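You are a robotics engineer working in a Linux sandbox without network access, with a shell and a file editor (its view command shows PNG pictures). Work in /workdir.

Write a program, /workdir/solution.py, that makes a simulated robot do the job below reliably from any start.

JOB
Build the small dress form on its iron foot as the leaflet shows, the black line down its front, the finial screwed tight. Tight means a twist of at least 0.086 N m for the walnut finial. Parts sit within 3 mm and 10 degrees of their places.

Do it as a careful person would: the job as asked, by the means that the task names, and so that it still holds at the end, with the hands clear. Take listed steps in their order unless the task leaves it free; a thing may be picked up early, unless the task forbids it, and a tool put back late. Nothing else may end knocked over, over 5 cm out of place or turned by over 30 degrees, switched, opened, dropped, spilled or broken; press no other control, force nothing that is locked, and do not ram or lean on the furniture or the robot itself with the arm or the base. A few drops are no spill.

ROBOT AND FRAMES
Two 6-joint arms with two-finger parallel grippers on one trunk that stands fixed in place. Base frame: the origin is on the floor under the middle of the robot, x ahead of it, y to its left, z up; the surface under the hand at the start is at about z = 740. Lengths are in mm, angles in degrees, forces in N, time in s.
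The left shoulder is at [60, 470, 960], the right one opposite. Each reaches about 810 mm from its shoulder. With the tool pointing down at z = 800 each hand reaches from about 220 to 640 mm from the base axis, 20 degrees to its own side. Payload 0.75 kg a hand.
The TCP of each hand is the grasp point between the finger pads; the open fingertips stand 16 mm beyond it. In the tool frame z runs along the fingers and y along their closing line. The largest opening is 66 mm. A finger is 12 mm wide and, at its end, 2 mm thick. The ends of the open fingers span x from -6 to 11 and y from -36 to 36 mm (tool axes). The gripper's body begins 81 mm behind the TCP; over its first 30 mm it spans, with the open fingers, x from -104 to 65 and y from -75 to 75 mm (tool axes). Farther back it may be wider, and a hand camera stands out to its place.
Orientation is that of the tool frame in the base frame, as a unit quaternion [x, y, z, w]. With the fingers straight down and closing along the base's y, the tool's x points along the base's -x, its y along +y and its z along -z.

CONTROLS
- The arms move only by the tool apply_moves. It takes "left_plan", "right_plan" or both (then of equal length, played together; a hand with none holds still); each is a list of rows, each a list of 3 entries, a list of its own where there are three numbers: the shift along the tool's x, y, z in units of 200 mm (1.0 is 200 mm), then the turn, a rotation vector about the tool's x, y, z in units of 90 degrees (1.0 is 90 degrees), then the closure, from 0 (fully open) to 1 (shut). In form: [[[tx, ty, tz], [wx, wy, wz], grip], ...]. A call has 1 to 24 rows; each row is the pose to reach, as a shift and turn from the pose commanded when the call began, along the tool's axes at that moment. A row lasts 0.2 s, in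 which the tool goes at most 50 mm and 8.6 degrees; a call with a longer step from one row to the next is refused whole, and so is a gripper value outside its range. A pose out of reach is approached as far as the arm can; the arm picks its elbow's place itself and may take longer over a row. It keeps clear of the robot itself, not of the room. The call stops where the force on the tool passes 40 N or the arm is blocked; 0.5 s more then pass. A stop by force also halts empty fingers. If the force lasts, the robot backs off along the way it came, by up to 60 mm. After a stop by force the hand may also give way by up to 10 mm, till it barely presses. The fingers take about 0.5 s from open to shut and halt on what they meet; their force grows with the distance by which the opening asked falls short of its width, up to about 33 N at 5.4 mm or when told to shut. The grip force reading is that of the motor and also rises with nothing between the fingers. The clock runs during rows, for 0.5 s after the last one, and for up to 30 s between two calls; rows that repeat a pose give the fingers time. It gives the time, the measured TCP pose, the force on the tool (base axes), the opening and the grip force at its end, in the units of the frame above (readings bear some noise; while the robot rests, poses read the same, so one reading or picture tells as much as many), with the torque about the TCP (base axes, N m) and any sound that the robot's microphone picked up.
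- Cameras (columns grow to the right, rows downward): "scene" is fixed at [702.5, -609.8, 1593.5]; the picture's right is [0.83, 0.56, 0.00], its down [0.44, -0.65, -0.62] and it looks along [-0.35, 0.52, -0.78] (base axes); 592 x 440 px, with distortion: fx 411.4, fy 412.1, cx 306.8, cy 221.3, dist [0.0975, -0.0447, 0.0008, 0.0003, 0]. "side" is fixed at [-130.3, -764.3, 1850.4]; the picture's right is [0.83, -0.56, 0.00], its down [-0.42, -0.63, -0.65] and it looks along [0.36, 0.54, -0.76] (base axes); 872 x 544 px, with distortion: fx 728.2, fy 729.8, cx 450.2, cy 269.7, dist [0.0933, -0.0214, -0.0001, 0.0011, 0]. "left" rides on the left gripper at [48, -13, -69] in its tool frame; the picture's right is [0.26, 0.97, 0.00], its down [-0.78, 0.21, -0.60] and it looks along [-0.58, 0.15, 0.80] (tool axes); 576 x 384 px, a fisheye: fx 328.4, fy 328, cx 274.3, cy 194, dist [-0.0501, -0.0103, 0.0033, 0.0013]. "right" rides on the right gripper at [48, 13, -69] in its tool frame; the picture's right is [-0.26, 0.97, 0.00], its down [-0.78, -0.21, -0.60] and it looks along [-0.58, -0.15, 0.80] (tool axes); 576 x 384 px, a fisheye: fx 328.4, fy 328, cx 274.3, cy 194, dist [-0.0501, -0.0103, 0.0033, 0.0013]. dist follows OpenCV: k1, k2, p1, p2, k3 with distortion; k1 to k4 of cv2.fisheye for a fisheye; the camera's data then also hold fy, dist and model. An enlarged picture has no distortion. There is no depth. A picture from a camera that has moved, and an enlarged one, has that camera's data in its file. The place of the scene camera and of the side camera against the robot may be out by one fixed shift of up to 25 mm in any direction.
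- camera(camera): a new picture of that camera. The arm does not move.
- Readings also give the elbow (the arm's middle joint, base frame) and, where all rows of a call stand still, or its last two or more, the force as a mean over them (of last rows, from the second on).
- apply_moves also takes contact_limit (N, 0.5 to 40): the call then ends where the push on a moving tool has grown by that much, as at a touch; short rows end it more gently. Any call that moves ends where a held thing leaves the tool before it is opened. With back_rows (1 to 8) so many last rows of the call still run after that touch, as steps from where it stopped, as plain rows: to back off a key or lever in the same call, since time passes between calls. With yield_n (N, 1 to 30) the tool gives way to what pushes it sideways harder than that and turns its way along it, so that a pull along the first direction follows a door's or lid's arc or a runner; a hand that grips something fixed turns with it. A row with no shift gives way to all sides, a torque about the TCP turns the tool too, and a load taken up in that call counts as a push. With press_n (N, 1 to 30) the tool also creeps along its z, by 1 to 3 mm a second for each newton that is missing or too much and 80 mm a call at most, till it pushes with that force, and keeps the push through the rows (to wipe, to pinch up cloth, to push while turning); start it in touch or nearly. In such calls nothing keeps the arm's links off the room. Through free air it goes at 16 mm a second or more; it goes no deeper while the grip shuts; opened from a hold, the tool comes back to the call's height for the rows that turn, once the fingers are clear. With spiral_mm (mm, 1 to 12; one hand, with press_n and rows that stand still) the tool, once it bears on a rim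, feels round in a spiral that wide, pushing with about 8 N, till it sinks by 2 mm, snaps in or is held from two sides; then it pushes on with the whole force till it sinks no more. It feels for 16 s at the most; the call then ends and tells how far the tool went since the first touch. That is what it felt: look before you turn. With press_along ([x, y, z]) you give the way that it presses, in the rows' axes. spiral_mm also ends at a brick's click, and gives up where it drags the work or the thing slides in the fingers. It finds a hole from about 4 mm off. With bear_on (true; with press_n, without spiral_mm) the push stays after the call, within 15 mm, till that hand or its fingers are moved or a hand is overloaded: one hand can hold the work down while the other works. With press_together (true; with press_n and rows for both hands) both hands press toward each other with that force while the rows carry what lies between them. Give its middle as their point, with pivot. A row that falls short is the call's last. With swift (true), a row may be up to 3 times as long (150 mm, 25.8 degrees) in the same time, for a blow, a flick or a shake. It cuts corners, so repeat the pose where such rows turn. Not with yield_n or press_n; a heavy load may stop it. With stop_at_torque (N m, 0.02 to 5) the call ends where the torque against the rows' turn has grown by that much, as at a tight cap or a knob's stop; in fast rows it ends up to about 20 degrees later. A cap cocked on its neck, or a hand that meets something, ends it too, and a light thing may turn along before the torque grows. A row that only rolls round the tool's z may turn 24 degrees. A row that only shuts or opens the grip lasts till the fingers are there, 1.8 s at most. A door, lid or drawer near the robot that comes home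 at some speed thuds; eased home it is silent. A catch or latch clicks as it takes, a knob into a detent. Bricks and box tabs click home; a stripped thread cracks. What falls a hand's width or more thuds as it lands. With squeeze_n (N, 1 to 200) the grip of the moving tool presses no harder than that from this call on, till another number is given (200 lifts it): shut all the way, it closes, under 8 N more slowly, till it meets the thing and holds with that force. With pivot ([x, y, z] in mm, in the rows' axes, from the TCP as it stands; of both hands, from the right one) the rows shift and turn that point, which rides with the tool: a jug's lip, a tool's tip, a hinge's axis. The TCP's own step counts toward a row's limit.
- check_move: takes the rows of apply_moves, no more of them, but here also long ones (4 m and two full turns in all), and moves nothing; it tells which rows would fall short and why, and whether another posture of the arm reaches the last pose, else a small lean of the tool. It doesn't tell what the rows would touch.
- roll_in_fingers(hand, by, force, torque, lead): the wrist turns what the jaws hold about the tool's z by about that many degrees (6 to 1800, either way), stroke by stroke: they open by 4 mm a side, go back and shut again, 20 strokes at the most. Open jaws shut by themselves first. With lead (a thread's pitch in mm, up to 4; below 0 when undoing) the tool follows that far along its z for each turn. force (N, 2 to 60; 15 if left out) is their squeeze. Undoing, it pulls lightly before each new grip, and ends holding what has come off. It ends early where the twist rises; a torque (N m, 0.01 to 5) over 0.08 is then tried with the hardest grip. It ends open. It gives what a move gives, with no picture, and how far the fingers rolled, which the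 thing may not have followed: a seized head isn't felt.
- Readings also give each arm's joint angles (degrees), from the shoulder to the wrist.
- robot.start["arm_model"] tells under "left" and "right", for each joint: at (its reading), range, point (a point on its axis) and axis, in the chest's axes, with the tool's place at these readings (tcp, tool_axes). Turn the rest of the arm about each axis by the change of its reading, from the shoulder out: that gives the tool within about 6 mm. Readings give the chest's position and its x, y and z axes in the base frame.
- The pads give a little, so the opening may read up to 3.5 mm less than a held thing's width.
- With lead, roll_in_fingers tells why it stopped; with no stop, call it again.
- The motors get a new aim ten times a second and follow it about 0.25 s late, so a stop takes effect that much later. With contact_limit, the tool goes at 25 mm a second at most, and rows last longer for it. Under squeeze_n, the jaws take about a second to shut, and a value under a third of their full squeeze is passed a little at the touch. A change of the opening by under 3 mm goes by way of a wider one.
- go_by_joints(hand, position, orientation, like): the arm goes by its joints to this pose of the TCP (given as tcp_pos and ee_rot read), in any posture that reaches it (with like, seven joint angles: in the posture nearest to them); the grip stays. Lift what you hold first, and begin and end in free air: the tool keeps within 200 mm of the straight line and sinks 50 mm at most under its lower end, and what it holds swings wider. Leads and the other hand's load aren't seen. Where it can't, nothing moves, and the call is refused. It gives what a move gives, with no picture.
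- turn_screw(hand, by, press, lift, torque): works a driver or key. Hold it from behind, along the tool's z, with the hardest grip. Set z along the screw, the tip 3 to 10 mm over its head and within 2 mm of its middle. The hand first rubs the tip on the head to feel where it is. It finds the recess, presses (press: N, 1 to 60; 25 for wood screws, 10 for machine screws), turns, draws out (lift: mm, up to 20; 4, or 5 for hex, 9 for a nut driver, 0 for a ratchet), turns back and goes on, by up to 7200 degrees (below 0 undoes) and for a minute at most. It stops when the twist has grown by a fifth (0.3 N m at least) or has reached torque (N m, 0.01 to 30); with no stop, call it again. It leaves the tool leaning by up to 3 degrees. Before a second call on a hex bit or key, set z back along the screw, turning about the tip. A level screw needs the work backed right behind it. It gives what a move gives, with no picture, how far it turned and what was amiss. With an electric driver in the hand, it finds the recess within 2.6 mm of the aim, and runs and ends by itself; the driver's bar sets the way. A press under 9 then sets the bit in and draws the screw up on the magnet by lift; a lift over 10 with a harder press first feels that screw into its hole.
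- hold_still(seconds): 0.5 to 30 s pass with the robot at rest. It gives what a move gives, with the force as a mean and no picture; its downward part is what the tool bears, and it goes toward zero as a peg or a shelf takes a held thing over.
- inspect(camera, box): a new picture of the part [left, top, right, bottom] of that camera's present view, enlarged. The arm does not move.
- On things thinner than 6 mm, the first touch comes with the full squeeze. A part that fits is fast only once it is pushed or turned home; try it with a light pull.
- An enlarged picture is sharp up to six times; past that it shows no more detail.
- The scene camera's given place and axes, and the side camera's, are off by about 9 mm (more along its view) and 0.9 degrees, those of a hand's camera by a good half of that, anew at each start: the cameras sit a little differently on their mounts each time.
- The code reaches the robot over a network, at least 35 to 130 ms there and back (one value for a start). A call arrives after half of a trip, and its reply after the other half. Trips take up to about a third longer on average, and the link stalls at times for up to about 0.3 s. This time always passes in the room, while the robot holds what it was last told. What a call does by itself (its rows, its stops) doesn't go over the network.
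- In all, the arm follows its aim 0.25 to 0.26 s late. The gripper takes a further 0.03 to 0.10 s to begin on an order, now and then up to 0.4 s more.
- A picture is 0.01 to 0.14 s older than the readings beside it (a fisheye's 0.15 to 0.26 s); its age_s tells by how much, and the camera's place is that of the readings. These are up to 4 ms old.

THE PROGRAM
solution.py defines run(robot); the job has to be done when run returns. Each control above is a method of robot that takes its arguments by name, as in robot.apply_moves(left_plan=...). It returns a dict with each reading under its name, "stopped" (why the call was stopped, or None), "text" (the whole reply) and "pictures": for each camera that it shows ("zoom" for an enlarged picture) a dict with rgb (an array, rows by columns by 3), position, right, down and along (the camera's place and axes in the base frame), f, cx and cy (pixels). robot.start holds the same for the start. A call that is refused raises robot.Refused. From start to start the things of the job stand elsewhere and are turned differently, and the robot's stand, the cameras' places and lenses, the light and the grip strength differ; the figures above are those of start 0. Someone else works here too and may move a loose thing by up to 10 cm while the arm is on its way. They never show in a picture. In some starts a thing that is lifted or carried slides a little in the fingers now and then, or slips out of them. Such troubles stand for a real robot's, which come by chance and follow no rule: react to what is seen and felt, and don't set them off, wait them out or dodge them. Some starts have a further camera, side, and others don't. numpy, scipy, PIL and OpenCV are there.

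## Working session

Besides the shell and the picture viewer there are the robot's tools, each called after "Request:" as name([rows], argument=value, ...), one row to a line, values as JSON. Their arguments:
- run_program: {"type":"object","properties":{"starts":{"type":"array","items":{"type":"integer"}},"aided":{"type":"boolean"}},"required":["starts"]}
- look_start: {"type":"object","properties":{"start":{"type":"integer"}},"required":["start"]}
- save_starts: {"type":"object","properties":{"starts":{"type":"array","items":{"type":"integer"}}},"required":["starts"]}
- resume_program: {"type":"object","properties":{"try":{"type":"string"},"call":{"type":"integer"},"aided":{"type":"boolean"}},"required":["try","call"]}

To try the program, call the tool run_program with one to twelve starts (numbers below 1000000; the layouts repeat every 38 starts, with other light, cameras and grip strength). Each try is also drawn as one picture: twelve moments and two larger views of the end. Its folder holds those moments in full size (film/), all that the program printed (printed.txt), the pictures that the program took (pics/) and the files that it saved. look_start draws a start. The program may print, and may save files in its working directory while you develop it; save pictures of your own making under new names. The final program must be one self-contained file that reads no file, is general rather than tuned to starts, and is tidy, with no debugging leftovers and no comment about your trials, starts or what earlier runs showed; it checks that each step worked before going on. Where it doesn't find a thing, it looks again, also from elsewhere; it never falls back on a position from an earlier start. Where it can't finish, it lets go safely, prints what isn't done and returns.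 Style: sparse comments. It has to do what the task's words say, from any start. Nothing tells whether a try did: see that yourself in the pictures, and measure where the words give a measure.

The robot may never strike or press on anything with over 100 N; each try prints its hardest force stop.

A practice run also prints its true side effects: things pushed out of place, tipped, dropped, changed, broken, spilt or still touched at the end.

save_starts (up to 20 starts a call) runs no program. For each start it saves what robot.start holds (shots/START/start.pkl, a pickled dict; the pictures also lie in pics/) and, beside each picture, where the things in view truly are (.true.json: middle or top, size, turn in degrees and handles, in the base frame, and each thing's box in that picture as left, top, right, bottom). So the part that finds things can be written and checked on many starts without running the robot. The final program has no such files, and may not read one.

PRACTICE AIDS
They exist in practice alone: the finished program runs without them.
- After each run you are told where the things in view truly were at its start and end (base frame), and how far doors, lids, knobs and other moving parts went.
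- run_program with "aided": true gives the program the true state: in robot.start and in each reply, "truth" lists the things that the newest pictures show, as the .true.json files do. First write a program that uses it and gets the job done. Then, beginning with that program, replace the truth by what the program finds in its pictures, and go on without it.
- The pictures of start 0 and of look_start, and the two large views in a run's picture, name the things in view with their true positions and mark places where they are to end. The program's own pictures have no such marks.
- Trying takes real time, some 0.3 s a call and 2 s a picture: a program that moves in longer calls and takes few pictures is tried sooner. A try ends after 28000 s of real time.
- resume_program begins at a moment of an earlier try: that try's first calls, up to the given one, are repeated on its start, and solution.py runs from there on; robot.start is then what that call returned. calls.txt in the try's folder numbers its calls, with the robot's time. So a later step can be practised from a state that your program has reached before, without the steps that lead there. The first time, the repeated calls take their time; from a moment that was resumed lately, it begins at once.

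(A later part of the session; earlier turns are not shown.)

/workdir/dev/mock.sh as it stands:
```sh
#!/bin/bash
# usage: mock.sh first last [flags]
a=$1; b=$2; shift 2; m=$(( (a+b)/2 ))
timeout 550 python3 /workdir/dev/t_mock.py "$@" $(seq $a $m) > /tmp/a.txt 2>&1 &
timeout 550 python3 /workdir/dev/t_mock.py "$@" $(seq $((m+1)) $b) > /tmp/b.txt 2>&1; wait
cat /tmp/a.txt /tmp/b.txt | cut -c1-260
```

```bash
cd /workdir; cat dev/hooks.py dev/w.py dev/build.py dev/lg.sh; sleep 60; cat /tmp/mock.out
```

```text
# ---------------------------------------------------------------- DEV HOOKS
import os, pickle, time, traceback
np.set_printoptions(precision=1, suppress=True, linewidth=220)
DEV = dict(t=0.0, calls=0, n=0, watch=False, log=None, t0=time.time(), wall=3000, sim=1500, moves=[])


class Halt(BaseException):
    pass


def _fmt(v):
    return "%.1f" % v if isinstance(v, (float, np.floating)) else str(v)


def trace(*a):
    if DEV["log"] is None:
        DEV["log"] = open("log.txt", "w")
    print("%6.1f c%d" % (DEV["t"], DEV["calls"]), *map(_fmt, a), file=DEV["log"], flush=True)


def save(tag, im):
    os.makedirs("v", exist_ok=True)
    DEV["n"] += 1
    cv2.imwrite("v/%03d_%s.jpg" % (DEV["n"], tag), im[..., ::-1], [1, 92])
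    return DEV["n"]


def watch(job, tag):
    if DEV["watch"]:
        v = job.fixed[0].take(job.seat()[:3, 3] + UP * 10, 70)
        trace("watch", save("w_%s_%s" % (job.kit[min(job.built, 12)].name, tag), v.rgb))


def _over(view, items):
    im = np.ascontiguousarray(view.rgb).copy()
    for part, T, col in items:
        p, px, _ = view.outline(part, T, 260)
        for x, y in np.round(px[view.clear(p)]).astype(int):
            im[y, x] = col
    return im


class Spy:
    def __init__(self, robot):
        self._r, self.start, self.Refused = robot, robot.start, robot.Refused

    def __getattr__(self, name):
        f = getattr(self._r, name)

        def call(**k):
            if DEV["calls"] <= 1:
                DEV["t0"] = time.time()
            if time.time() - DEV["t0"] > DEV["wall"] or DEV["t"] > DEV["sim"] or os.path.exists("/workdir/STOP"):
                raise Halt()
            r = f(**k)
            DEV["calls"] += 1
            DEV["t"] = r.get("time", DEV["t"])
            DEV["last"] = r
            if r.get("stopped"):
                trace("STOPPED", name, r["stopped"])
            for line in r["text"].splitlines():
                if "sound" in line.lower() or "heard" in line.lower():
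                    trace("SOUND", line)
            return r
        return call


def _wrap(cls, name, after=None, before=None):
    f = getattr(cls, name)

    def g(self, *a, **k):
        if before:
            before(self, *a, **k)
        r = f(self, *a, **k)
        if after:
            after(self, r, *a, **k)
        return r
    setattr(cls, name, g)


def _looked(job, r, camera, part, T, *a, **k):
    view, fit = r
    if view is None:
        return trace("look", part.name, "NO VIEW")
    n = save(part.name, _over(view, [(part, fit.pose, (0, 255, 255))] if fit else [(part, T, (255, 0, 255))]))
    if not fit or fit.quality < SURE or DEV.get("keep"):
        pickle.dump(dict(rgb=view.rgb, f=view.f, centre=view.centre, pose=view.pose, T=T, name=part.name, args=(a, k),
                         fingers=[b[1] for b in view.blockers], poses=[p.pose for p in job.kit]), open("v/%03d.pkl" % n, "wb"))
    trace("look", n, camera.name, part.name, *(("q%.2f s%.2f" % (fit.quality, fit.share), *gap(T, fit.pose)) if fit else ("NONE",)))


def _surveyed(job, r):
    for a in job.arms:
        trace("cal", a.side, a.offset, a.camera.error, job.bench.table)
    for p in job.kit + [job.bench.board, job.bench.leaflet]:
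        trace(" ", p.name, *((p.pose[:3, 3], yaw_of(p.pose), tilt_of(p.pose)) if p.pose is not None else ("MISSING",)))


def _grip(g):
    return "grip(z%.0f y%.0f l%.0f o%.0f)" % (g.point[2], g.yaw, g.lean, g.opening)


_wrap(View, "__init__", lambda s, r, picture, *a: setattr(s, "rgb", picture["rgb"]))
_wrap(Job, "look_at", _looked)
_wrap(Job, "survey", _surveyed)
_wrap(Job, "close_on", lambda s, r, arm, part, grip: trace("closed w", arm.width, *gap(part.pose @ grip.pose, arm.tool)),
      lambda s, arm, part, grip: trace("== TAKE", part.name, arm.side, _grip(grip), part.pose[:3, 3]))
_wrap(Job, "put", None, lambda s, arm, T: trace("put", T[:3, 3]))
_wrap(Planner, "choose_site", lambda s, r: trace("site", s.builder.side, s.site[:3, 3], s.dock))
_wrap(Arm, "send", lambda s, r, *a, **k: DEV["moves"].append(dict(c=DEV["calls"], side=s.side, command=s.command, motors=s.motors, aim=s.aim - s.offset, trend=s.trend, sag=s.sag, n=len(a[0]), load=s.load and s.load.name, force=r[s.side + "_wrist_force"], torque=r[s.side + "_wrist_torque"], who=[f.name for f in traceback.extract_stack()[-9:] if f.name not in ("g", "<lambda>")])))
_wrap(Job, "hunt", lambda s, r, parts, near=None: parts and trace("hunted", [(p.name, p.pose is not None and (p.pose[:3, 3], round(tilt_of(p.pose)))) for p in parts]))


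class _Pickler(pickle.Pickler):
    def persistent_id(self, o):
        if isinstance(o, Spy):
            return "robot"
        return o.__name__ if isinstance(o, type) and globals().get(o.__name__) is o else None


def checkpoint(job, tag):
    os.makedirs("state", exist_ok=True)
    cams = job.fixed + [a.camera for a in job.arms]
    for c in cams:
        c.lens = dict(c.lens, rgb=np.zeros(c.lens["rgb"].shape[:2] + (0,)))
    _Pickler(open("state/%04d_%s.pkl" % (DEV["calls"], tag), "wb")).dump(job)


def restore(path, robot):
    u = pickle.Unpickler(open(path, "rb"))
    u.persistent_load = lambda name: robot if name == "robot" else globals()[name]
    return u.load()


_run = run


def run(robot):
    try:
        pickle.dump(robot.start, open("start.pkl", "wb"))
        DEV.get("main", _run)(Spy(robot))
    except Halt:
        trace("HALT")
    except Exception:
        trace(traceback.format_exc())
    pickle.dump(DEV["moves"], open("moves.pkl", "wb"))
    trace("END cpu %.0f wall %.0f" % (time.process_time(), time.time() - DEV["t0"]))
DEV["watch"]=True
import glob,sys,re
def source(extra=(),strip=False):
    s=''.join(open(f).read() for f in sorted(glob.glob('/workdir/src/*.py')))
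    if strip: s=re.sub(r'^ *(trace|watch|checkpoint)\(.*\n','',s,flags=re.M)
    return s+''.join(open(f).read() for f in extra)
if __name__=='__main__':
    open('/workdir/solution.py','w').write(source(sys.argv[1:],len(sys.argv)==1)); open('/workdir/dev/lib.py','w').write(source())
#!/bin/bash
# lg.sh run_startS t0 t1
awk -v a=$2 -v b=$3 '$1>=a && $1<=b' /workdir/runs/$1/log.txt | sed 's/\[ */[/g; s/  */ /g' | cut -c1-${4:-130}
^^^^^^^^^^^^^^^^^^^^^^^^^^^^^^^^^^^^^^^^^^^^^^^^^
  File "/workdir/dev/lib.py", line 1397, in go
    arm.travel(self.plan.route(arm, q))
               ~~~~~~~~~~~~~~~^^^^^^^^
  File "/workdir/dev/lib.py", line 1150, in route
    for z in self.bench.table + np.array([75, 110, 160]) for via in self.waypoints(arm, goal, z)]
                                                                    ~~~~~~~~~~~~~~^^^^^^^^^^^^^^
  File "/workdir/dev/lib.py", line 1162, in waypoints
    start, end, places = arm.tool[:3, 3], arm.fk(goal), self.bench.board_grid(70, 60)
                                                        ^^^^^^^^^^^^^^^^^^^^^
AttributeError: 'Bench' object has no attribute 'board_grid'

0 built 1 False t 8 
^^^^^^^^^^^^^^^^^^^^^^^^^^^^^^^^^^^^^^^^^^^^^^^^^
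  File "/workdir/dev/lib.py", line 1397, in go
    arm.travel(self.plan.route(arm, q))
               ~~~~~~~~~~~~~~~^^^^^^^^
  File "/workdir/dev/lib.py", line 1150, in route
    for z in self.bench.table + np.array([75, 110, 160]) for via in self.waypoints(arm, goal, z)]
                                                                    ~~~~~~~~~~~~~~^^^^^^^^^^^^^^
  File "/workdir/dev/lib.py", line 1162, in waypoints
    start, end, places = arm.tool[:3, 3], arm.fk(goal), self.bench.board_grid(70, 60)
                                                        ^^^^^^^^^^^^^^^^^^^^^
AttributeError: 'Bench' object has no attribute 'board_grid'

1 built 1 False t 34 
^^^^^^^^^^^^^^^^^^^^^^^^^^^^^^^^^^^^^^^^^^^^^^^^^
  File "/workdir/dev/lib.py", line 1397, in go
    arm.travel(self.plan.route(arm, q))
               ~~~~~~~~~~~~~~~^^^^^^^^
```

```bash
cd /workdir; sed -i 's/self.bench.board_grid(70, 60)/self.board_grid(70, 60)/' src/f_plan.py; python3 dev/build.py dev/hooks.py; time (dev/mock.sh 0 19 | head -30)
```

```text
0 built 13 True t 641 
1 built 13 True t 672 
2 built 13 True t 733 
3 built 13 True t 705 
4 built 13 True t 715 
5 built 13 True t 782 
6 built 13 True t 666 
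7 built 13 True t 760 
8 built 13 True t 711 
9 built 13 True t 728 
10 built 13 True t 660 
11 built 13 True t 716 
12 built 13 True t 730 
13 built 13 True t 674 
14 built 13 True t 673 
15 built 13 True t 701 
16 built 13 True t 718 
17 built 13 True t 732 
18 built 13 True t 735 
19 built 13 True t 722 
real	1m29.792s
user	2m56.190s
sys	0m0.467s
```

```bash
cd /workdir; time (dev/mock.sh 20 49 -r | head -40);  time (SLIP=0.01 dev/mock.sh 50 89 -r | head -60)
```

```text
20 built 13 True t 630 
21 built 13 True t 664 
22 built 13 True t 710 
23 built 13 True t 722 
24 built 13 True t 728 
25 built 13 True t 748 
26 built 13 True t 657 
27 built 13 True t 713 
28 built 13 True t 701 
29 built 13 True t 736 
30 built 13 True t 744 
31 built 13 True t 701 
32 built 13 True t 717 
33 built 13 True t 694 
34 built 13 True t 707 
35 built 13 True t 710 
36 built 13 True t 719 
37 built 13 True t 682 
38 built 13 True t 722 
39 built 13 True t 776 
40 built 13 True t 668 
41 built 13 True t 664 
42 built 13 True t 730 
43 built 13 True t 713 
44 built 13 True t 749 
45 built 13 True t 715 
46 built 13 True t 647 
47 built 13 True t 729 
48 built 11 False t 801 no arm can bring the ring within reach
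49 built 13 True t 767 
Still running in the background as job /tmp/bash_jobs.1000/9af9a5126f52 (pid 6024).
real	2m0.288s
user	3m55.395s
sys	0m0.223s
```

```bash
tail -n +31 /tmp/bash_jobs.1000/9af9a5126f52/stdout | cut -c1-200; cd /workdir; python3 dev/t_mock.py -r -v 48 | grep -v lower | tail -32 | cut -c1-150 | head -16; cat dev/t_plan.py | head -30
```

```text
50 built 13 True t 682 drop:column/0
51 built 13 True t 735 the waist is not where it was
52 built 11 False t 1554 the ring is not where it was; drop:ring/91
53 built 13 True t 701 the hip is not where it was
54 built 13 True t 713 the finial is not where it was
55 built 13 True t 726 the waist is not where it was
56 built 13 True t 815 the bust is not where it was; drop:waist/0; no arm can bring the waist within reach; the right arm finds no free way
57 built 13 True t 739 the waist is not where it was
58 built 13 True t 728 drop:column/0; the shoulder is not where it was
59 built 4 False t 454 drop:column/91; the plate is not where it was; drop:hip/0; no arm can bring the hip within reach
60 built 13 True t 669 the shoulder is not where it was
61 built 13 True t 672 the shoulder is not where it was; drop:shoulder/0
62 built 13 True t 723 the neck is not where it was
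63 built 13 True t 722 the bust is not where it was
64 built 13 True t 733 the plate is not where it was
65 built 5 False t 374 drop:belly/179; no arm can bring the belly within reach
66 built 13 True t 664 the ring is not where it was
67 built 5 False t 374 drop:belly/90; no arm can bring the belly within reach
68 built 6 False t 614 drop:waist/179; no arm can bring the waist within reach
69 built 13 True t 778 the hem is not where it was; drop:bust/0; drop:finial/91
70 built 13 True t 668 the neck is not where it was
71 built 4 False t 545 the column is not where it was; drop:hip/90; no arm can bring the hip within reach
72 built 13 True t 718 the waist is not where it was
73 built 8 False t 542 drop:bust/0; no arm can bring the bust within reach
74 built 13 True t 708 the neck is not where it was
75 built 13 True t 822 drop:hip/0; no arm can bring the hip within reach; drop:bust/0; the ring is not where it was
76 built 13 True t 741 the hip is not where it was
77 built 13 True t 728 the column is not where it was; drop:column/91
78 built 13 True t 754 the plate is not where it was
79 built 5 False t 417 drop:ring/91; the plate is not where it was; drop:belly/0; no arm can bring the belly within reach
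80 built 13 True t 674 the shoulder is not where it was
81 built 13 True t 667 the column is not where it was
82 built 13 True t 757 the plate is not where it was
83 built 5 False t 580 the hem is not where it was; drop:belly/179; no arm can bring the belly within reach
84 built 13 True t 798 the hip is not where it was; drop:neck/91
85 built 13 True t 748 the ring is not where it was
86 built 13 True t 684 the belly is not where it was
87 built 2 False t 238 drop:plate/179; no arm can bring the plate within reach
88 built 13 True t 691 drop:hem/0; the column is not where it was
89 built 6 False t 424 the bust is not where it was; drop:waist/154; no arm can bring the waist within reach
636 TROUBLE no arm can bring the ring within reach
644 centred [0. 0. 0.]
652 examine None
652 TROUBLE no arm can bring the ring within reach
660 centred [0. 0. 0.]
668 examine None
668 TROUBLE no arm can bring the ring within reach
676 centred [0. 0. 0.]
684 examine None
684 TROUBLE no arm can bring the ring within reach
692 centred [0. 0. 0.]
700 examine None
700 TROUBLE no arm can bring the ring within reach
708 centred [0. 0. 0.]
716 examine None
716 TROUBLE no arm can bring the ring within reach
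import sys; sys.path.insert(0,'/workdir/dev')
from common import *
import lib
class R: pass
def world(st):
    r=R(); r.start=pickle.load(open(f'/workdir/shots/{st}/start.pkl','rb')); j=Job(r); b=j.bench; tr=truth(st)
    b.board.pose=pose((*tr['board']['centre'][:2],749),(0,0,tr['board']['yaw']+90)); b.leaflet.pose=b.board.pose@pose((228,-90 if st==10 else 0,-9))
    for p in b.kit:
        t=tr[p.name]; T=pose((0,0,0),(0,0,t['yaw'])); c=np.array(t['centre'])
        if t['tilt']>2:
            l=apply(inv(b.board.pose),c)[:2]; k=np.argmin(BOARD[:2]-abs(l)); out=b.board.pose[:3,k]*np.sign(l[k]); T=moved(T,0,np.cross(UP,out)*t['tilt'])
        T=placed(T,(p.corners.min(0)+p.corners.max(0))/2,c); p.pose=raised(T,(749 if t['tilt']<3 and b.on_board(c)>-6 else 740)-apply(T,p.corners)[:,2].min())
    for a in j.arms: a.motors=a.aim=PARK.copy()
    return j
def rows(arm,st):
    d=np.concatenate([np.linspace(a,b,15) for a,b in zip(st,st[1:])]); P=[arm.fk(q) for q in d]
    return sum(max(norm(s)/40,norm(t)/7.2) for s,t in map(gap,P,P[1:]))
def play(j):
    pl,b=j.plan,j.bench; out=[]; tot=[0]
    def go(arm,T):
        q=arm.solve(T) if T.ndim==2 else T
        if q is None: raise Trouble('unreachable')
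        st=pl.route(arm,q); tot[0]+=rows(arm,[arm.aim]+st); arm.aim=arm.motors=q
    def move(arm,p,g,T,up):
        o=pl.other(arm)
        if abs(o.aim-PARK).max()>1: go(o,PARK.copy())
        go(arm,backed(p.pose@g.pose,60)); t=p.pose@g.pose; arm.aim=arm.ik(moved(t,UP*35-heading(arm.aim[0])*6)); arm.load,arm.grip,arm.width=p,g.pose,g.width
        go(arm,raised(T,up)@g.pose); arm.load=None; p.pose=T; arm.aim=arm.motors=arm.ik(backed(T@g.pose,60))
    def carry(p,a,g,T): out.append('%s:%s%d%s'%(p.name[:3],a.side[0],g.lean,'P' if g.cost>1.9 else '')); move(a,p,g,T,30)
    j.carry=carry
```

Request:
run_program(starts=[1,3,4,5,9,10,12,15,16,18,19,40])

```text
start 1: the program ran to its end; ended at 580 s after 375 calls; force stops 0; side effects: form lid is still touched; picture: runs/018_start1/film.png
truly, at the start (base frame, mm): black iron foot middle [504.0, -142.0, 763.0], turned -107.0 degrees; walnut column middle [319.0, -52.0, 781.0], turned 8.0 degrees; walnut hem plate middle [335.0, 197.0, 760.0], turned -118.0 degrees; linen hem section middle [376.0, -558.0, 763.0], turned -36.0 degrees; linen hip section middle [314.0, 73.0, 765.0], turned 81.0 degrees; linen belly section middle [494.0, -522.0, 765.0], turned 50.0 degrees; linen waist section middle [428.0, 247.0, 763.0], turned 50.0 degrees; linen rib section middle [304.0, -285.0, 765.0], turned -45.0 degrees; linen bust section middle [545.0, 149.0, 765.0], turned 37.0 degrees; linen shoulder section middle [518.0, -317.0, 765.0], turned -126.0 degrees; linen neck middle [581.0, -442.0, 769.0], turned 39.0 degrees; silver neck ring middle [401.0, 13.0, 754.0], turned -73.0 degrees; walnut finial middle [345.0, -94.0, 761.0], turned -173.0 degrees; dress form work board middle [423.0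, -155.0, 744.0], turned -89.0 degrees; dress form leaflet middle [752.0, -131.0, 873.0], turned -79.0 degrees
truly, at the end (base frame, mm): black iron foot middle [428.0, -211.0, 763.0], turned -106.0 degrees; walnut column middle [428.0, -211.0, 801.0], turned -106.0 degrees; walnut hem plate middle [430.0, -211.0, 835.0], turned -106.0 degrees; linen hem section middle [431.0, -211.0, 853.0], turned -106.0 degrees; linen hip section middle [431.0, -211.0, 877.0], turned -106.0 degrees; linen belly section middle [431.0, -210.0, 901.0], turned -106.0 degrees; linen waist section middle [429.0, -209.0, 925.0], turned -106.0 degrees; linen rib section middle [426.0, -208.0, 949.0], turned -106.0 degrees; linen bust section middle [426.0, -208.0, 973.0], turned -107.0 degrees; linen shoulder section middle [429.0, -208.0, 997.0], turned -107.0 degrees; linen neck middle [431.0, -209.0, 1024.0], turned -106.0 degrees; silver neck ring middle [431.0, -210.0, 1063.0], turned -95.0 degrees; walnut finial middle [345.0, -94.0, 761.0], turned -173.0 degrees; dress form work board middle [423.0, -155.0, 744.0], turned -89.0 degrees; dress form leaflet middle [752.0, -131.0, 873.0], turned -79.0 degrees

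start 3: the program ran to its end; ended at 550 s after 375 calls; force stops 0; side effects: form lid is still touched; picture: runs/018_start3/film.png
truly, at the start (base frame, mm): black iron foot middle [518.0, 94.0, 763.0], turned -90.0 degrees; walnut column middle [422.0, 439.0, 781.0], turned -179.0 degrees; walnut hem plate middle [536.0, 228.0, 760.0], turned 87.0 degrees; linen hem section middle [434.0, -47.0, 765.0], turned -24.0 degrees; linen hip section middle [579.0, 410.0, 765.0], turned -17.0 degrees; linen belly section middle [333.0, -205.0, 765.0], turned -138.0 degrees; linen waist section middle [348.0, 347.0, 765.0], turned 91.0 degrees; linen rib section middle [573.0, -241.0, 765.0], turned -44.0 degrees; linen bust section middle [407.0, 141.0, 765.0], turned -87.0 degrees; linen shoulder section middle [430.0, -313.0, 762.0], turned 166.0 degrees; linen neck middle [551.0, -96.0, 769.0], turned -78.0 degrees; silver neck ring middle [321.0, 9.0, 754.0], turned -176.0 degrees; walnut finial middle [343.0, 145.0, 761.0], turned -90.0 degrees; dress form work board middle [458.0, 94.0, 744.0], turned -90.0 degrees
truly, at the end (base frame, mm): black iron foot middle [445.0, 250.0, 763.0], turned -91.0 degrees; walnut column middle [445.0, 250.0, 801.0], turned -91.0 degrees; walnut hem plate middle [447.0, 250.0, 835.0], turned -91.0 degrees; linen hem section middle [447.0, 249.0, 853.0], turned -91.0 degrees; linen hip section middle [448.0, 249.0, 877.0], turned -91.0 degrees; linen belly section middle [447.0, 249.0, 901.0], turned -91.0 degrees; linen waist section middle [445.0, 248.0, 925.0], turned -91.0 degrees; linen rib section middle [443.0, 248.0, 949.0], turned -91.0 degrees; linen bust section middle [442.0, 248.0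, 973.0], turned -91.0 degrees; linen shoulder section middle [446.0, 248.0, 997.0], turned -91.0 degrees; linen neck middle [448.0, 247.0, 1024.0], turned -91.0 degrees; silver neck ring middle [448.0, 247.0, 1061.0], turned -145.0 degrees; walnut finial middle [343.0, 145.0, 761.0], turned -90.0 degrees; dress form work board middle [458.0, 94.0, 744.0], turned -90.0 degrees; dress form leaflet middle [783.0, 193.0, 873.0], turned -98.0 degrees

start 4: the program ran to its end; ended at 546 s after 344 calls; force stops 0; side effects: form rib is still touched; picture: runs/018_start4/film.png
truly, at the start (base frame, mm): black iron foot middle [569.0, -7.0, 763.0], turned 69.0 degrees; walnut column middle [404.0, 95.0, 781.0], turned 97.0 degrees; walnut hem plate middle [385.0, 228.0, 760.0], turned 86.0 degrees; linen hem section middle [349.0, -335.0, 765.0], turned -106.0 degrees; linen hip section middle [576.0, 247.0, 765.0], turned -178.0 degrees; linen belly section middle [624.0, -203.0, 765.0], turned -79.0 degrees; linen waist section middle [482.0, 381.0, 765.0], turned -169.0 degrees; linen rib section middle [328.0, -149.0, 765.0], turned -142.0 degrees; linen bust section middle [321.0, 127.0, 765.0], turned 101.0 degrees; linen shoulder section middle [491.0, -147.0, 765.0], turned -102.0 degrees; linen neck middle [501.0, -318.0, 769.0], turned -12.0 degrees; silver neck ring middle [299.0, 265.0, 753.0], turned -83.0 degrees; walnut finial middle [425.0, 48.0, 761.0], turned -29.0 degrees; dress form work board middle [463.0, -2.0, 744.0], turned -91.0 degrees
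truly, at the end (base frame, mm): black iron foot middle [431.0, 237.0, 763.0], turned 69.0 degrees; walnut column middle [430.0, 237.0, 801.0], turned 69.0 degrees; walnut hem plate middle [429.0, 238.0, 835.0], turned 68.0 degrees; linen hem section middle [428.0, 239.0, 853.0], turned 68.0 degrees; linen hip section middle [428.0, 239.0, 877.0], turned 68.0 degrees; linen belly section middle [428.0, 239.0, 901.0], turned 68.0 degrees; linen waist section middle [430.0, 238.0, 925.0], turned 68.0 degrees; linen rib section middle [449.0, 226.0, 1069.0], turned 68.0 degrees; linen bust section middle [320.0, 127.0, 765.0], turned 101.0 degrees; linen shoulder section middle [491.0, -147.0, 765.0], turned -102.0 degrees; linen neck middle [501.0, -318.0, 769.0], turned -12.0 degrees; silver neck ring middle [298.0, 266.0, 752.0], turned -82.0 degrees; walnut finial middle [425.0, 48.0, 761.0], turned -29.0 degrees; dress form work board middle [462.0, -2.0, 744.0], turned -91.0 degrees
Not done: the rib is not on, the bust is not on, the shoulder is not on, the neck is not on, the ring is not on, the finial is not on (there is no place for the rib).

start 5: the program ran to its end; ended at 927 s after 600 calls; force stops 0; side effects: none; picture: runs/018_start5/film.png
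truly, at the start (base frame, mm): black iron foot middle [522.0, -10.0, 763.0], turned -90.0 degrees; walnut column middle [570.0, 82.0, 781.0], turned 129.0 degrees; walnut hem plate middle [323.0, 59.0, 760.0], turned 87.0 degrees; linen hem section middle [450.0, -243.0, 765.0], turned -146.0 degrees; linen hip section middle [466.0, 253.0, 765.0], turned -96.0 degrees; linen belly section middle [548.0, -365.0, 765.0], turned 142.0 degrees; linen waist section middle [407.0, 105.0, 765.0], turned 60.0 degrees; linen rib section middle [316.0, -157.0, 765.0], turned 123.0 degrees; linen bust section middle [489.0, 395.0, 763.0], turned 121.0 degrees; linen shoulder section middle [568.0, -202.0, 765.0], turned 18.0 degrees; linen neck middle [453.0, -121.0, 769.0], turned -132.0 degrees; silver neck ring middle [625.0, 104.0, 754.0], turned 61.0 degrees; walnut finial middle [387.0, 37.0, 761.0], turned -167.0 degrees; dress form work board middle [462.0, -10.0, 744.0], turned -90.0 degrees
truly, at the end (base frame, mm): black iron foot middle [423.0, -214.0, 763.0], turned -92.0 degrees; walnut column middle [422.0, -214.0, 801.0], turned -92.0 degrees; walnut hem plate middle [423.0, -214.0, 835.0], turned -91.0 degrees; linen hem section middle [424.0, -214.0, 853.0], turned -93.0 degrees; linen hip section middle [424.0, -214.0, 877.0], turned -95.0 degrees; linen belly section middle [423.0, -213.0, 901.0], turned -97.0 degrees; linen waist section middle [422.0, -213.0, 925.0], turned -97.0 degrees; linen rib section middle [419.0, -213.0, 949.0], turned -95.0 degrees; linen bust section middle [418.0, -213.0, 973.0], turned -93.0 degrees; linen shoulder section middle [421.0, -214.0, 997.0], turned -91.0 degrees; linen neck middle [423.0, -214.0, 1024.0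], turned -87.0 degrees; silver neck ring middle [423.0, -214.0, 1029.0], turned 18.0 degrees; walnut finial middle [423.0, -214.0, 1047.0], turned 159.0 degrees
The dress form is built and its finial is tight.

start 9: the program ran to its end; ended at 796 s after 539 calls; force stops 0; side effects: none; picture: runs/018_start9/film.png
truly, at the start (base frame, mm): black iron foot middle [522.0, 40.0, 763.0], turned -90.0 degrees; walnut column middle [554.0, 342.0, 781.0], turned 13.0 degrees; walnut hem plate middle [601.0, 219.0, 760.0], turned 150.0 degrees; linen hem section middle [390.0, -242.0, 765.0], turned -99.0 degrees; linen hip section middle [447.0, 326.0, 765.0], turned -97.0 degrees; linen belly section middle [485.0, -173.0, 765.0], turned 124.0 degrees; linen waist section middle [336.0, 346.0, 765.0], turned 57.0 degrees; linen rib section middle [561.0, -292.0, 765.0], turned -91.0 degrees; linen bust section middle [363.0, 190.0, 765.0], turned -149.0 degrees; linen shoulder section middle [330.0, -77.0, 765.0], turned 112.0 degrees; linen neck middle [367.0, -383.0, 752.0], turned -178.0 degrees; silver neck ring middle [458.0, 150.0, 754.0], turned -146.0 degrees; walnut finial middle [371.0, 103.0, 761.0], turned -63.0 degrees; dress form work board middle [462.0, 40.0, 744.0], turned -90.0 degrees
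truly, at the end (base frame, mm): black iron foot middle [443.0, 259.0, 763.0], turned -91.0 degrees; walnut column middle [443.0, 259.0, 801.0], turned -94.0 degrees; walnut hem plate middle [444.0, 259.0, 835.0], turned -94.0 degrees; linen hem section middle [445.0, 259.0, 853.0], turned -95.0 degrees; linen hip section middle [445.0, 259.0, 877.0], turned -97.0 degrees; linen belly section middle [444.0, 260.0, 901.0], turned -96.0 degrees; linen waist section middle [442.0, 260.0, 925.0], turned -95.0 degrees; linen rib section middle [439.0, 260.0, 949.0], turned -93.0 degrees; linen bust section middle [438.0, 259.0, 973.0], turned -91.0 degrees; linen shoulder section middle [441.0, 259.0, 997.0], turned -89.0 degrees; linen neck middle [443.0, 259.0, 1024.0], turned -86.0 degrees; silver neck ring middle [443.0, 259.0, 1029.0], turned -119.0 degrees; walnut finial middle [443.0, 259.0, 1047.0], turned -64.0 degrees
The dress form is built and its finial is tight.

start 10: the program ran to its end; ended at 564 s after 360 calls; force stops 0; side effects: form lid is still touched; picture: runs/018_start10/film.png
truly, at the start (base frame, mm): black iron foot middle [558.0, 284.0, 763.0], turned 13.0 degrees; walnut column middle [660.0, 428.0, 754.0], turned 89.0 degrees; walnut hem plate middle [448.0, 612.0, 760.0], turned 30.0 degrees; linen hem section middle [418.0, -96.0, 765.0], turned 26.0 degrees; linen hip section middle [502.0, 411.0, 765.0], turned 12.0 degrees; linen belly section middle [563.0, 18.0, 765.0], turned -13.0 degrees; linen waist section middle [319.0, 327.0, 765.0], turned 126.0 degrees; linen rib section middle [362.0, 180.0, 765.0], turned 0.0 degrees; linen bust section middle [571.0, 535.0, 765.0], turned 178.0 degrees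; linen shoulder section middle [584.0, 152.0, 765.0], turned 41.0 degrees; linen neck middle [328.0, -23.0, 769.0], turned 18.0 degrees; silver neck ring middle [436.0, 206.0, 754.0], turned 109.0 degrees; walnut finial middle [431.0, 340.0, 761.0], turned -77.0 degrees; dress form work board middle [462.0, 290.0, 744.0], turned -90.0 degrees
truly, at the end (base frame, mm): black iron foot middle [450.0, 485.0, 763.0], turned 13.0 degrees; walnut column middle [450.0, 485.0, 801.0], turned 13.0 degrees; walnut hem plate middle [450.0, 486.0, 835.0], turned 13.0 degrees; linen hem section middle [450.0, 487.0, 853.0], turned 13.0 degrees; linen hip section middle [450.0, 487.0, 877.0], turned 13.0 degrees; linen belly section middle [451.0, 486.0, 901.0], turned 13.0 degrees; linen waist section middle [452.0, 484.0, 925.0], turned 13.0 degrees; linen rib section middle [453.0, 481.0, 949.0], turned 13.0 degrees; linen bust section middle [453.0, 481.0, 973.0], turned 13.0 degrees; linen shoulder section middle [453.0, 484.0, 997.0], turned 13.0 degrees; linen neck middle [453.0, 485.0, 1024.0], turned 10.0 degrees; silver neck ring middle [454.0, 486.0, 1059.0], turned 146.0 degrees; walnut finial middle [431.0, 340.0, 761.0], turned -77.0 degrees; dress form work board middle [462.0, 290.0, 744.0], turned -90.0 degrees

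start 12: the program ran to its end; ended at 791 s after 515 calls; force stops 0; side effects: none; picture: runs/018_start12/film.png
truly, at the start (base frame, mm): black iron foot middle [555.0, -67.0, 763.0], turned 47.0 degrees; walnut column middle [488.0, 311.0, 781.0], turned 36.0 degrees; walnut hem plate middle [532.0, 229.0, 760.0], turned -176.0 degrees; linen hem section middle [339.0, -88.0, 765.0], turned 176.0 degrees; linen hip section middle [455.0, 89.0, 765.0], turned -111.0 degrees; linen belly section middle [523.0, -429.0, 765.0], turned 168.0 degrees; linen waist section middle [323.0, 286.0, 765.0], turned 145.0 degrees; linen rib section middle [598.0, -209.0, 765.0], turned 169.0 degrees; linen bust section middle [356.0, 181.0, 765.0], turned 170.0 degrees; linen shoulder section middle [454.0, -277.0, 765.0], turned -139.0 degrees; linen neck middle [426.0, -113.0, 769.0], turned 18.0 degrees; silver neck ring middle [370.0, -286.0, 754.0], turned 56.0 degrees; walnut finial middle [434.0, -28.0, 761.0], turned 152.0 degrees; dress form work board middle [456.0, -58.0, 744.0], turned -90.0 degrees
truly, at the end (base frame, mm): black iron foot middle [443.0, -254.0, 763.0], turned 46.0 degrees; walnut column middle [443.0, -254.0, 801.0], turned 42.0 degrees; walnut hem plate middle [441.0, -253.0, 835.0], turned 43.0 degrees; linen hem section middle [441.0, -253.0, 853.0], turned 41.0 degrees; linen hip section middle [440.0, -253.0, 877.0], turned 39.0 degrees; linen belly section middle [441.0, -254.0, 901.0], turned 40.0 degrees; linen waist section middle [442.0, -255.0, 925.0], turned 42.0 degrees; linen rib section middle [444.0, -257.0, 949.0], turned 43.0 degrees; linen bust section middle [445.0, -258.0, 973.0], turned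 45.0 degrees; linen shoulder section middle [442.0, -256.0, 997.0], turned 47.0 degrees; linen neck middle [441.0, -254.0, 1024.0], turned 50.0 degrees; silver neck ring middle [441.0, -254.0, 1029.0], turned 76.0 degrees; walnut finial middle [441.0, -254.0, 1047.0], turned 119.0 degrees
The dress form is built and its finial is tight.

start 15: the program ran to its end; ended at 283 s after 164 calls; force stops 0; side effects: none; picture: runs/018_start15/film.png
truly, at the start (base frame, mm): black iron foot middle [510.0, 8.0, 763.0], turned -110.0 degrees; walnut column middle [570.0, 282.0, 781.0], turned 157.0 degrees; walnut hem plate middle [562.0, 159.0, 760.0], turned -134.0 degrees; linen hem section middle [334.0, -317.0, 765.0], turned 118.0 degrees; linen hip section middle [356.0, 170.0, 765.0], turned 159.0 degrees; linen belly section middle [552.0, -221.0, 765.0], turned 27.0 degrees; linen waist section middle [340.0, 397.0, 762.0], turned 94.0 degrees; linen rib section middle [338.0, -137.0, 765.0], turned -119.0 degrees; linen bust section middle [489.0, 287.0, 765.0], turned -117.0 degrees; linen shoulder section middle [508.0, -406.0, 765.0], turned -88.0 degrees; linen neck middle [471.0, -193.0, 769.0], turned -16.0 degrees; silver neck ring middle [411.0, -140.0, 754.0], turned -176.0 degrees; walnut finial middle [305.0, 35.0, 761.0], turned -12.0 degrees; dress form work board middle [462.0, -10.0, 744.0], turned -90.0 degrees; dress form leaflet middle [782.0, 86.0, 873.0], turned -82.0 degrees
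truly, at the end (base frame, mm): black iron foot middle [407.0, 186.0, 763.0], turned -110.0 degrees; walnut column middle [408.0, 186.0, 801.0], turned -110.0 degrees; walnut hem plate middle [552.0, 84.0, 760.0], turned -129.0 degrees; linen hem section middle [334.0, -317.0, 765.0], turned 118.0 degrees; linen hip section middle [422.0, 354.0, 765.0], turned 163.0 degrees; linen belly section middle [552.0, -221.0, 765.0], turned 26.0 degrees; linen waist section middle [340.0, 398.0, 762.0], turned 94.0 degrees; linen rib section middle [338.0, -137.0, 765.0], turned -119.0 degrees; linen bust section middle [489.0, 287.0, 765.0], turned -117.0 degrees; linen shoulder section middle [508.0, -406.0, 765.0], turned -88.0 degrees; linen neck middle [471.0, -193.0, 769.0], turned -16.0 degrees; silver neck ring middle [411.0, -140.0, 754.0], turned -176.0 degrees; walnut finial middle [305.0, 35.0, 761.0], turned -12.0 degrees
Not done: the plate is not on, the hem is not on, the hip is not on, the belly is not on, the waist is not on, the rib is not on, the bust is not on, the shoulder is not on, the neck is not on, the ring is not on, the finial is not on (no arm can bring the plate within reach).

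start 16: the program ran to its end; ended at 1502 s after 939 calls; force stops 0; side effects: form neck on the floor; picture: runs/018_start16/film.png
truly, at the start (base frame, mm): black iron foot middle [545.0, 12.0, 763.0], turned -89.0 degrees; walnut column middle [605.0, 223.0, 781.0], turned 84.0 degrees; walnut hem plate middle [538.0, 311.0, 760.0], turned -64.0 degrees; linen hem section middle [356.0, -390.0, 765.0], turned -26.0 degrees; linen hip section middle [479.0, 179.0, 765.0], turned 9.0 degrees; linen belly section middle [581.0, -264.0, 765.0], turned 27.0 degrees; linen waist section middle [361.0, 349.0, 765.0], turned 72.0 degrees; linen rib section middle [524.0, -379.0, 765.0], turned 152.0 degrees; linen bust section middle [341.0, -66.0, 765.0], turned 10.0 degrees; linen shoulder section middle [543.0, -135.0, 765.0], turned -116.0 degrees; linen neck middle [308.0, -214.0, 769.0], turned 103.0 degrees; silver neck ring middle [567.0, 114.0, 754.0], turned 154.0 degrees; walnut finial middle [346.0, 48.0, 761.0], turned -89.0 degrees; dress form work board middle [461.0, -1.0, 744.0], turned -89.0 degrees
truly, at the end (base frame, mm): black iron foot middle [443.0, -242.0, 763.0], turned -87.0 degrees; walnut column middle [444.0, -242.0, 801.0], turned -88.0 degrees; walnut hem plate middle [445.0, -241.0, 835.0], turned -88.0 degrees; linen hem section middle [446.0, -241.0, 853.0], turned -88.0 degrees; linen hip section middle [446.0, -241.0, 877.0], turned -88.0 degrees; linen belly section middle [445.0, -242.0, 901.0], turned -88.0 degrees; linen waist section middle [444.0, -242.0, 925.0], turned -88.0 degrees; linen rib section middle [441.0, -242.0, 949.0], turned -88.0 degrees; linen bust section middle [440.0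, -242.0, 973.0], turned -88.0 degrees; linen shoulder section middle [444.0, -242.0, 997.0], turned -88.0 degrees; linen neck middle [225.0, -133.0, 11.0], turned 33.0 degrees; silver neck ring middle [567.0, 114.0, 754.0], turned 154.0 degrees; walnut finial middle [346.0, 48.0, 761.0], turned -89.0 degrees; teal t-shirt middle [827.0, 504.0, 776.0], its own corners (two of the hem, then the upper outer ends) [[819.0, 522.0, 765.0], [813.0, 502.0, 745.0], [888.0, 485.0, 745.0], [723.0, 480.0, 752.0]], the middle of its top edge [824.0, 442.0, 745.0], 19% lying open; sample basket middle [820.0, 500.0, 770.0], turned -90.0 degrees; dress form work board middle [462.0, -1.0, 744.0], turned -89.0 degrees

start 18: the program ran to its end; ended at 652 s after 436 calls; force stops 0; side effects: form lid is still touched; picture: runs/018_start18/film.png
truly, at the start (base frame, mm): black iron foot middle [536.0, 5.0, 763.0], turned 123.0 degrees; walnut column middle [428.0, 215.0, 781.0], turned -53.0 degrees; walnut hem plate middle [338.0, 221.0, 760.0], turned -57.0 degrees; linen hem section middle [433.0, -293.0, 765.0], turned -124.0 degrees; linen hip section middle [310.0, 88.0, 765.0], turned -59.0 degrees; linen belly section middle [600.0, -158.0, 765.0], turned 132.0 degrees; linen waist section middle [431.0, 310.0, 765.0], turned 142.0 degrees; linen rib section middle [350.0, -164.0, 765.0], turned 15.0 degrees; linen bust section middle [533.0, 330.0, 765.0], turned -49.0 degrees; linen shoulder section middle [486.0, -180.0, 765.0], turned -18.0 degrees; linen neck middle [528.0, -302.0, 769.0], turned -135.0 degrees; silver neck ring middle [379.0, 0.0, 754.0], turned -107.0 degrees; walnut finial middle [410.0, 55.0, 761.0], turned -14.0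 degrees; dress form work board middle [448.0, 15.0, 744.0], turned -88.0 degrees
truly, at the end (base frame, mm): black iron foot middle [424.0, 235.0, 763.0], turned 123.0 degrees; walnut column middle [425.0, 235.0, 801.0], turned 122.0 degrees; walnut hem plate middle [424.0, 234.0, 835.0], turned 121.0 degrees; linen hem section middle [424.0, 233.0, 853.0], turned 121.0 degrees; linen hip section middle [424.0, 234.0, 877.0], turned 122.0 degrees; linen belly section middle [425.0, 234.0, 901.0], turned 122.0 degrees; linen waist section middle [426.0, 235.0, 925.0], turned 122.0 degrees; linen rib section middle [428.0, 236.0, 949.0], turned 122.0 degrees; linen bust section middle [428.0, 237.0, 973.0], turned 122.0 degrees; linen shoulder section middle [425.0, 235.0, 997.0], turned 122.0 degrees; linen neck middle [424.0, 234.0, 1024.0], turned 122.0 degrees; silver neck ring middle [424.0, 235.0, 1062.0], turned -84.0 degrees; walnut finial middle [410.0, 55.0, 761.0], turned -14.0 degrees; dress form work board middle [448.0, 15.0, 744.0], turned -88.0 degrees

start 19: the program ran to its end; ended at 616 s after 387 calls; force stops 0; side effects: form lid is still touched; picture: runs/018_start19/film.png
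truly, at the start (base frame, mm): black iron foot middle [516.0, -9.0, 763.0], turned -90.0 degrees; walnut column middle [412.0, 368.0, 781.0], turned 51.0 degrees; walnut hem plate middle [582.0, 226.0, 760.0], turned 100.0 degrees; linen hem section middle [335.0, -380.0, 765.0], turned 15.0 degrees; linen hip section middle [469.0, 253.0, 765.0], turned -139.0 degrees; linen belly section middle [572.0, -137.0, 765.0], turned 53.0 degrees; linen waist section middle [345.0, 397.0, 763.0], turned 89.0 degrees; linen rib section middle [454.0, -399.0, 765.0], turned 76.0 degrees; linen bust section middle [354.0, 206.0, 765.0], turned -130.0 degrees; linen shoulder section middle [434.0, -283.0, 765.0], turned -106.0 degrees; linen neck middle [513.0, -283.0, 769.0], turned -165.0 degrees; silver neck ring middle [615.0, 43.0, 754.0], turned 28.0 degrees; walnut finial middle [379.0, 35.0, 761.0], turned 28.0 degrees; dress form work board middle [456.0, -9.0, 744.0], turned -90.0 degrees
truly, at the end (base frame, mm): black iron foot middle [443.0, 229.0, 763.0], turned -88.0 degrees; walnut column middle [443.0, 229.0, 801.0], turned -88.0 degrees; walnut hem plate middle [444.0, 230.0, 835.0], turned -88.0 degrees; linen hem section middle [445.0, 230.0, 853.0], turned -88.0 degrees; linen hip section middle [445.0, 230.0, 877.0], turned -88.0 degrees; linen belly section middle [444.0, 230.0, 901.0], turned -88.0 degrees; linen waist section middle [443.0, 229.0, 925.0], turned -88.0 degrees; linen rib section middle [440.0, 229.0, 949.0], turned -88.0 degrees; linen bust section middle [440.0, 229.0, 973.0], turned -88.0 degrees; linen shoulder section middle [443.0, 229.0, 997.0], turned -88.0 degrees; linen neck middle [445.0, 229.0, 1024.0], turned -89.0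 degrees; silver neck ring middle [444.0, 228.0, 1061.0], turned 64.0 degrees; walnut finial middle [379.0, 35.0, 761.0], turned 28.0 degrees; dress form work board middle [456.0, -9.0, 744.0], turned -90.0 degrees; dress form leaflet middle [777.0, 106.0, 873.0], turned -96.0 degrees

start 40: the program ran to its end; ended at 664 s after 443 calls; force stops 0; side effects: form lid is still touched; picture: runs/018_start40/film.png
truly, at the start (base frame, mm): black iron foot middle [461.0, -72.0, 763.0], turned 179.0 degrees; walnut column middle [365.0, 277.0, 781.0], turned -121.0 degrees; walnut hem plate middle [251.0, 142.0, 760.0], turned -86.0 degrees; linen hem section middle [531.0, -186.0, 765.0], turned -158.0 degrees; linen hip section middle [451.0, 265.0, 765.0], turned 99.0 degrees; linen belly section middle [353.0, -139.0, 765.0], turned 93.0 degrees; linen waist section middle [326.0, 349.0, 762.0], turned -80.0 degrees; linen rib section middle [287.0, -272.0, 765.0], turned -145.0 degrees; linen bust section middle [413.0, 107.0, 765.0], turned 75.0 degrees; linen shoulder section middle [351.0, -378.0, 765.0], turned 78.0 degrees; linen neck middle [545.0, -344.0, 769.0], turned 35.0 degrees; silver neck ring middle [593.0, 47.0, 745.0], turned 112.0 degrees; walnut finial middle [293.0, -15.0, 761.0], turned -87.0 degrees; dress form work board middle [410.0, -58.0, 744.0], turned -87.0 degrees; dress form leaflet middle [758.0, -48.0, 873.0], turned -82.0 degrees
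truly, at the end (base frame, mm): black iron foot middle [381.0, -158.0, 763.0], turned 180.0 degrees; walnut column middle [381.0, -157.0, 801.0], turned 180.0 degrees; walnut hem plate middle [382.0, -158.0, 835.0], turned -180.0 degrees; linen hem section middle [382.0, -159.0, 853.0], turned -180.0 degrees; linen hip section middle [381.0, -159.0, 877.0], turned -180.0 degrees; linen belly section middle [381.0, -158.0, 901.0], turned -179.0 degrees; linen waist section middle [381.0, -156.0, 925.0], turned -179.0 degrees; linen rib section middle [381.0, -153.0, 949.0], turned -179.0 degrees; linen bust section middle [381.0, -152.0, 973.0], turned -179.0 degrees; linen shoulder section middle [380.0, -155.0, 997.0], turned -179.0 degrees; linen neck middle [381.0, -156.0, 1024.0], turned -179.0 degrees; silver neck ring middle [381.0, -157.0, 1062.0], turned 131.0 degrees; walnut finial middle [293.0, -15.0, 761.0], turned -87.0 degrees; dress form work board middle [410.0, -58.0, 744.0], turned -87.0 degrees
```

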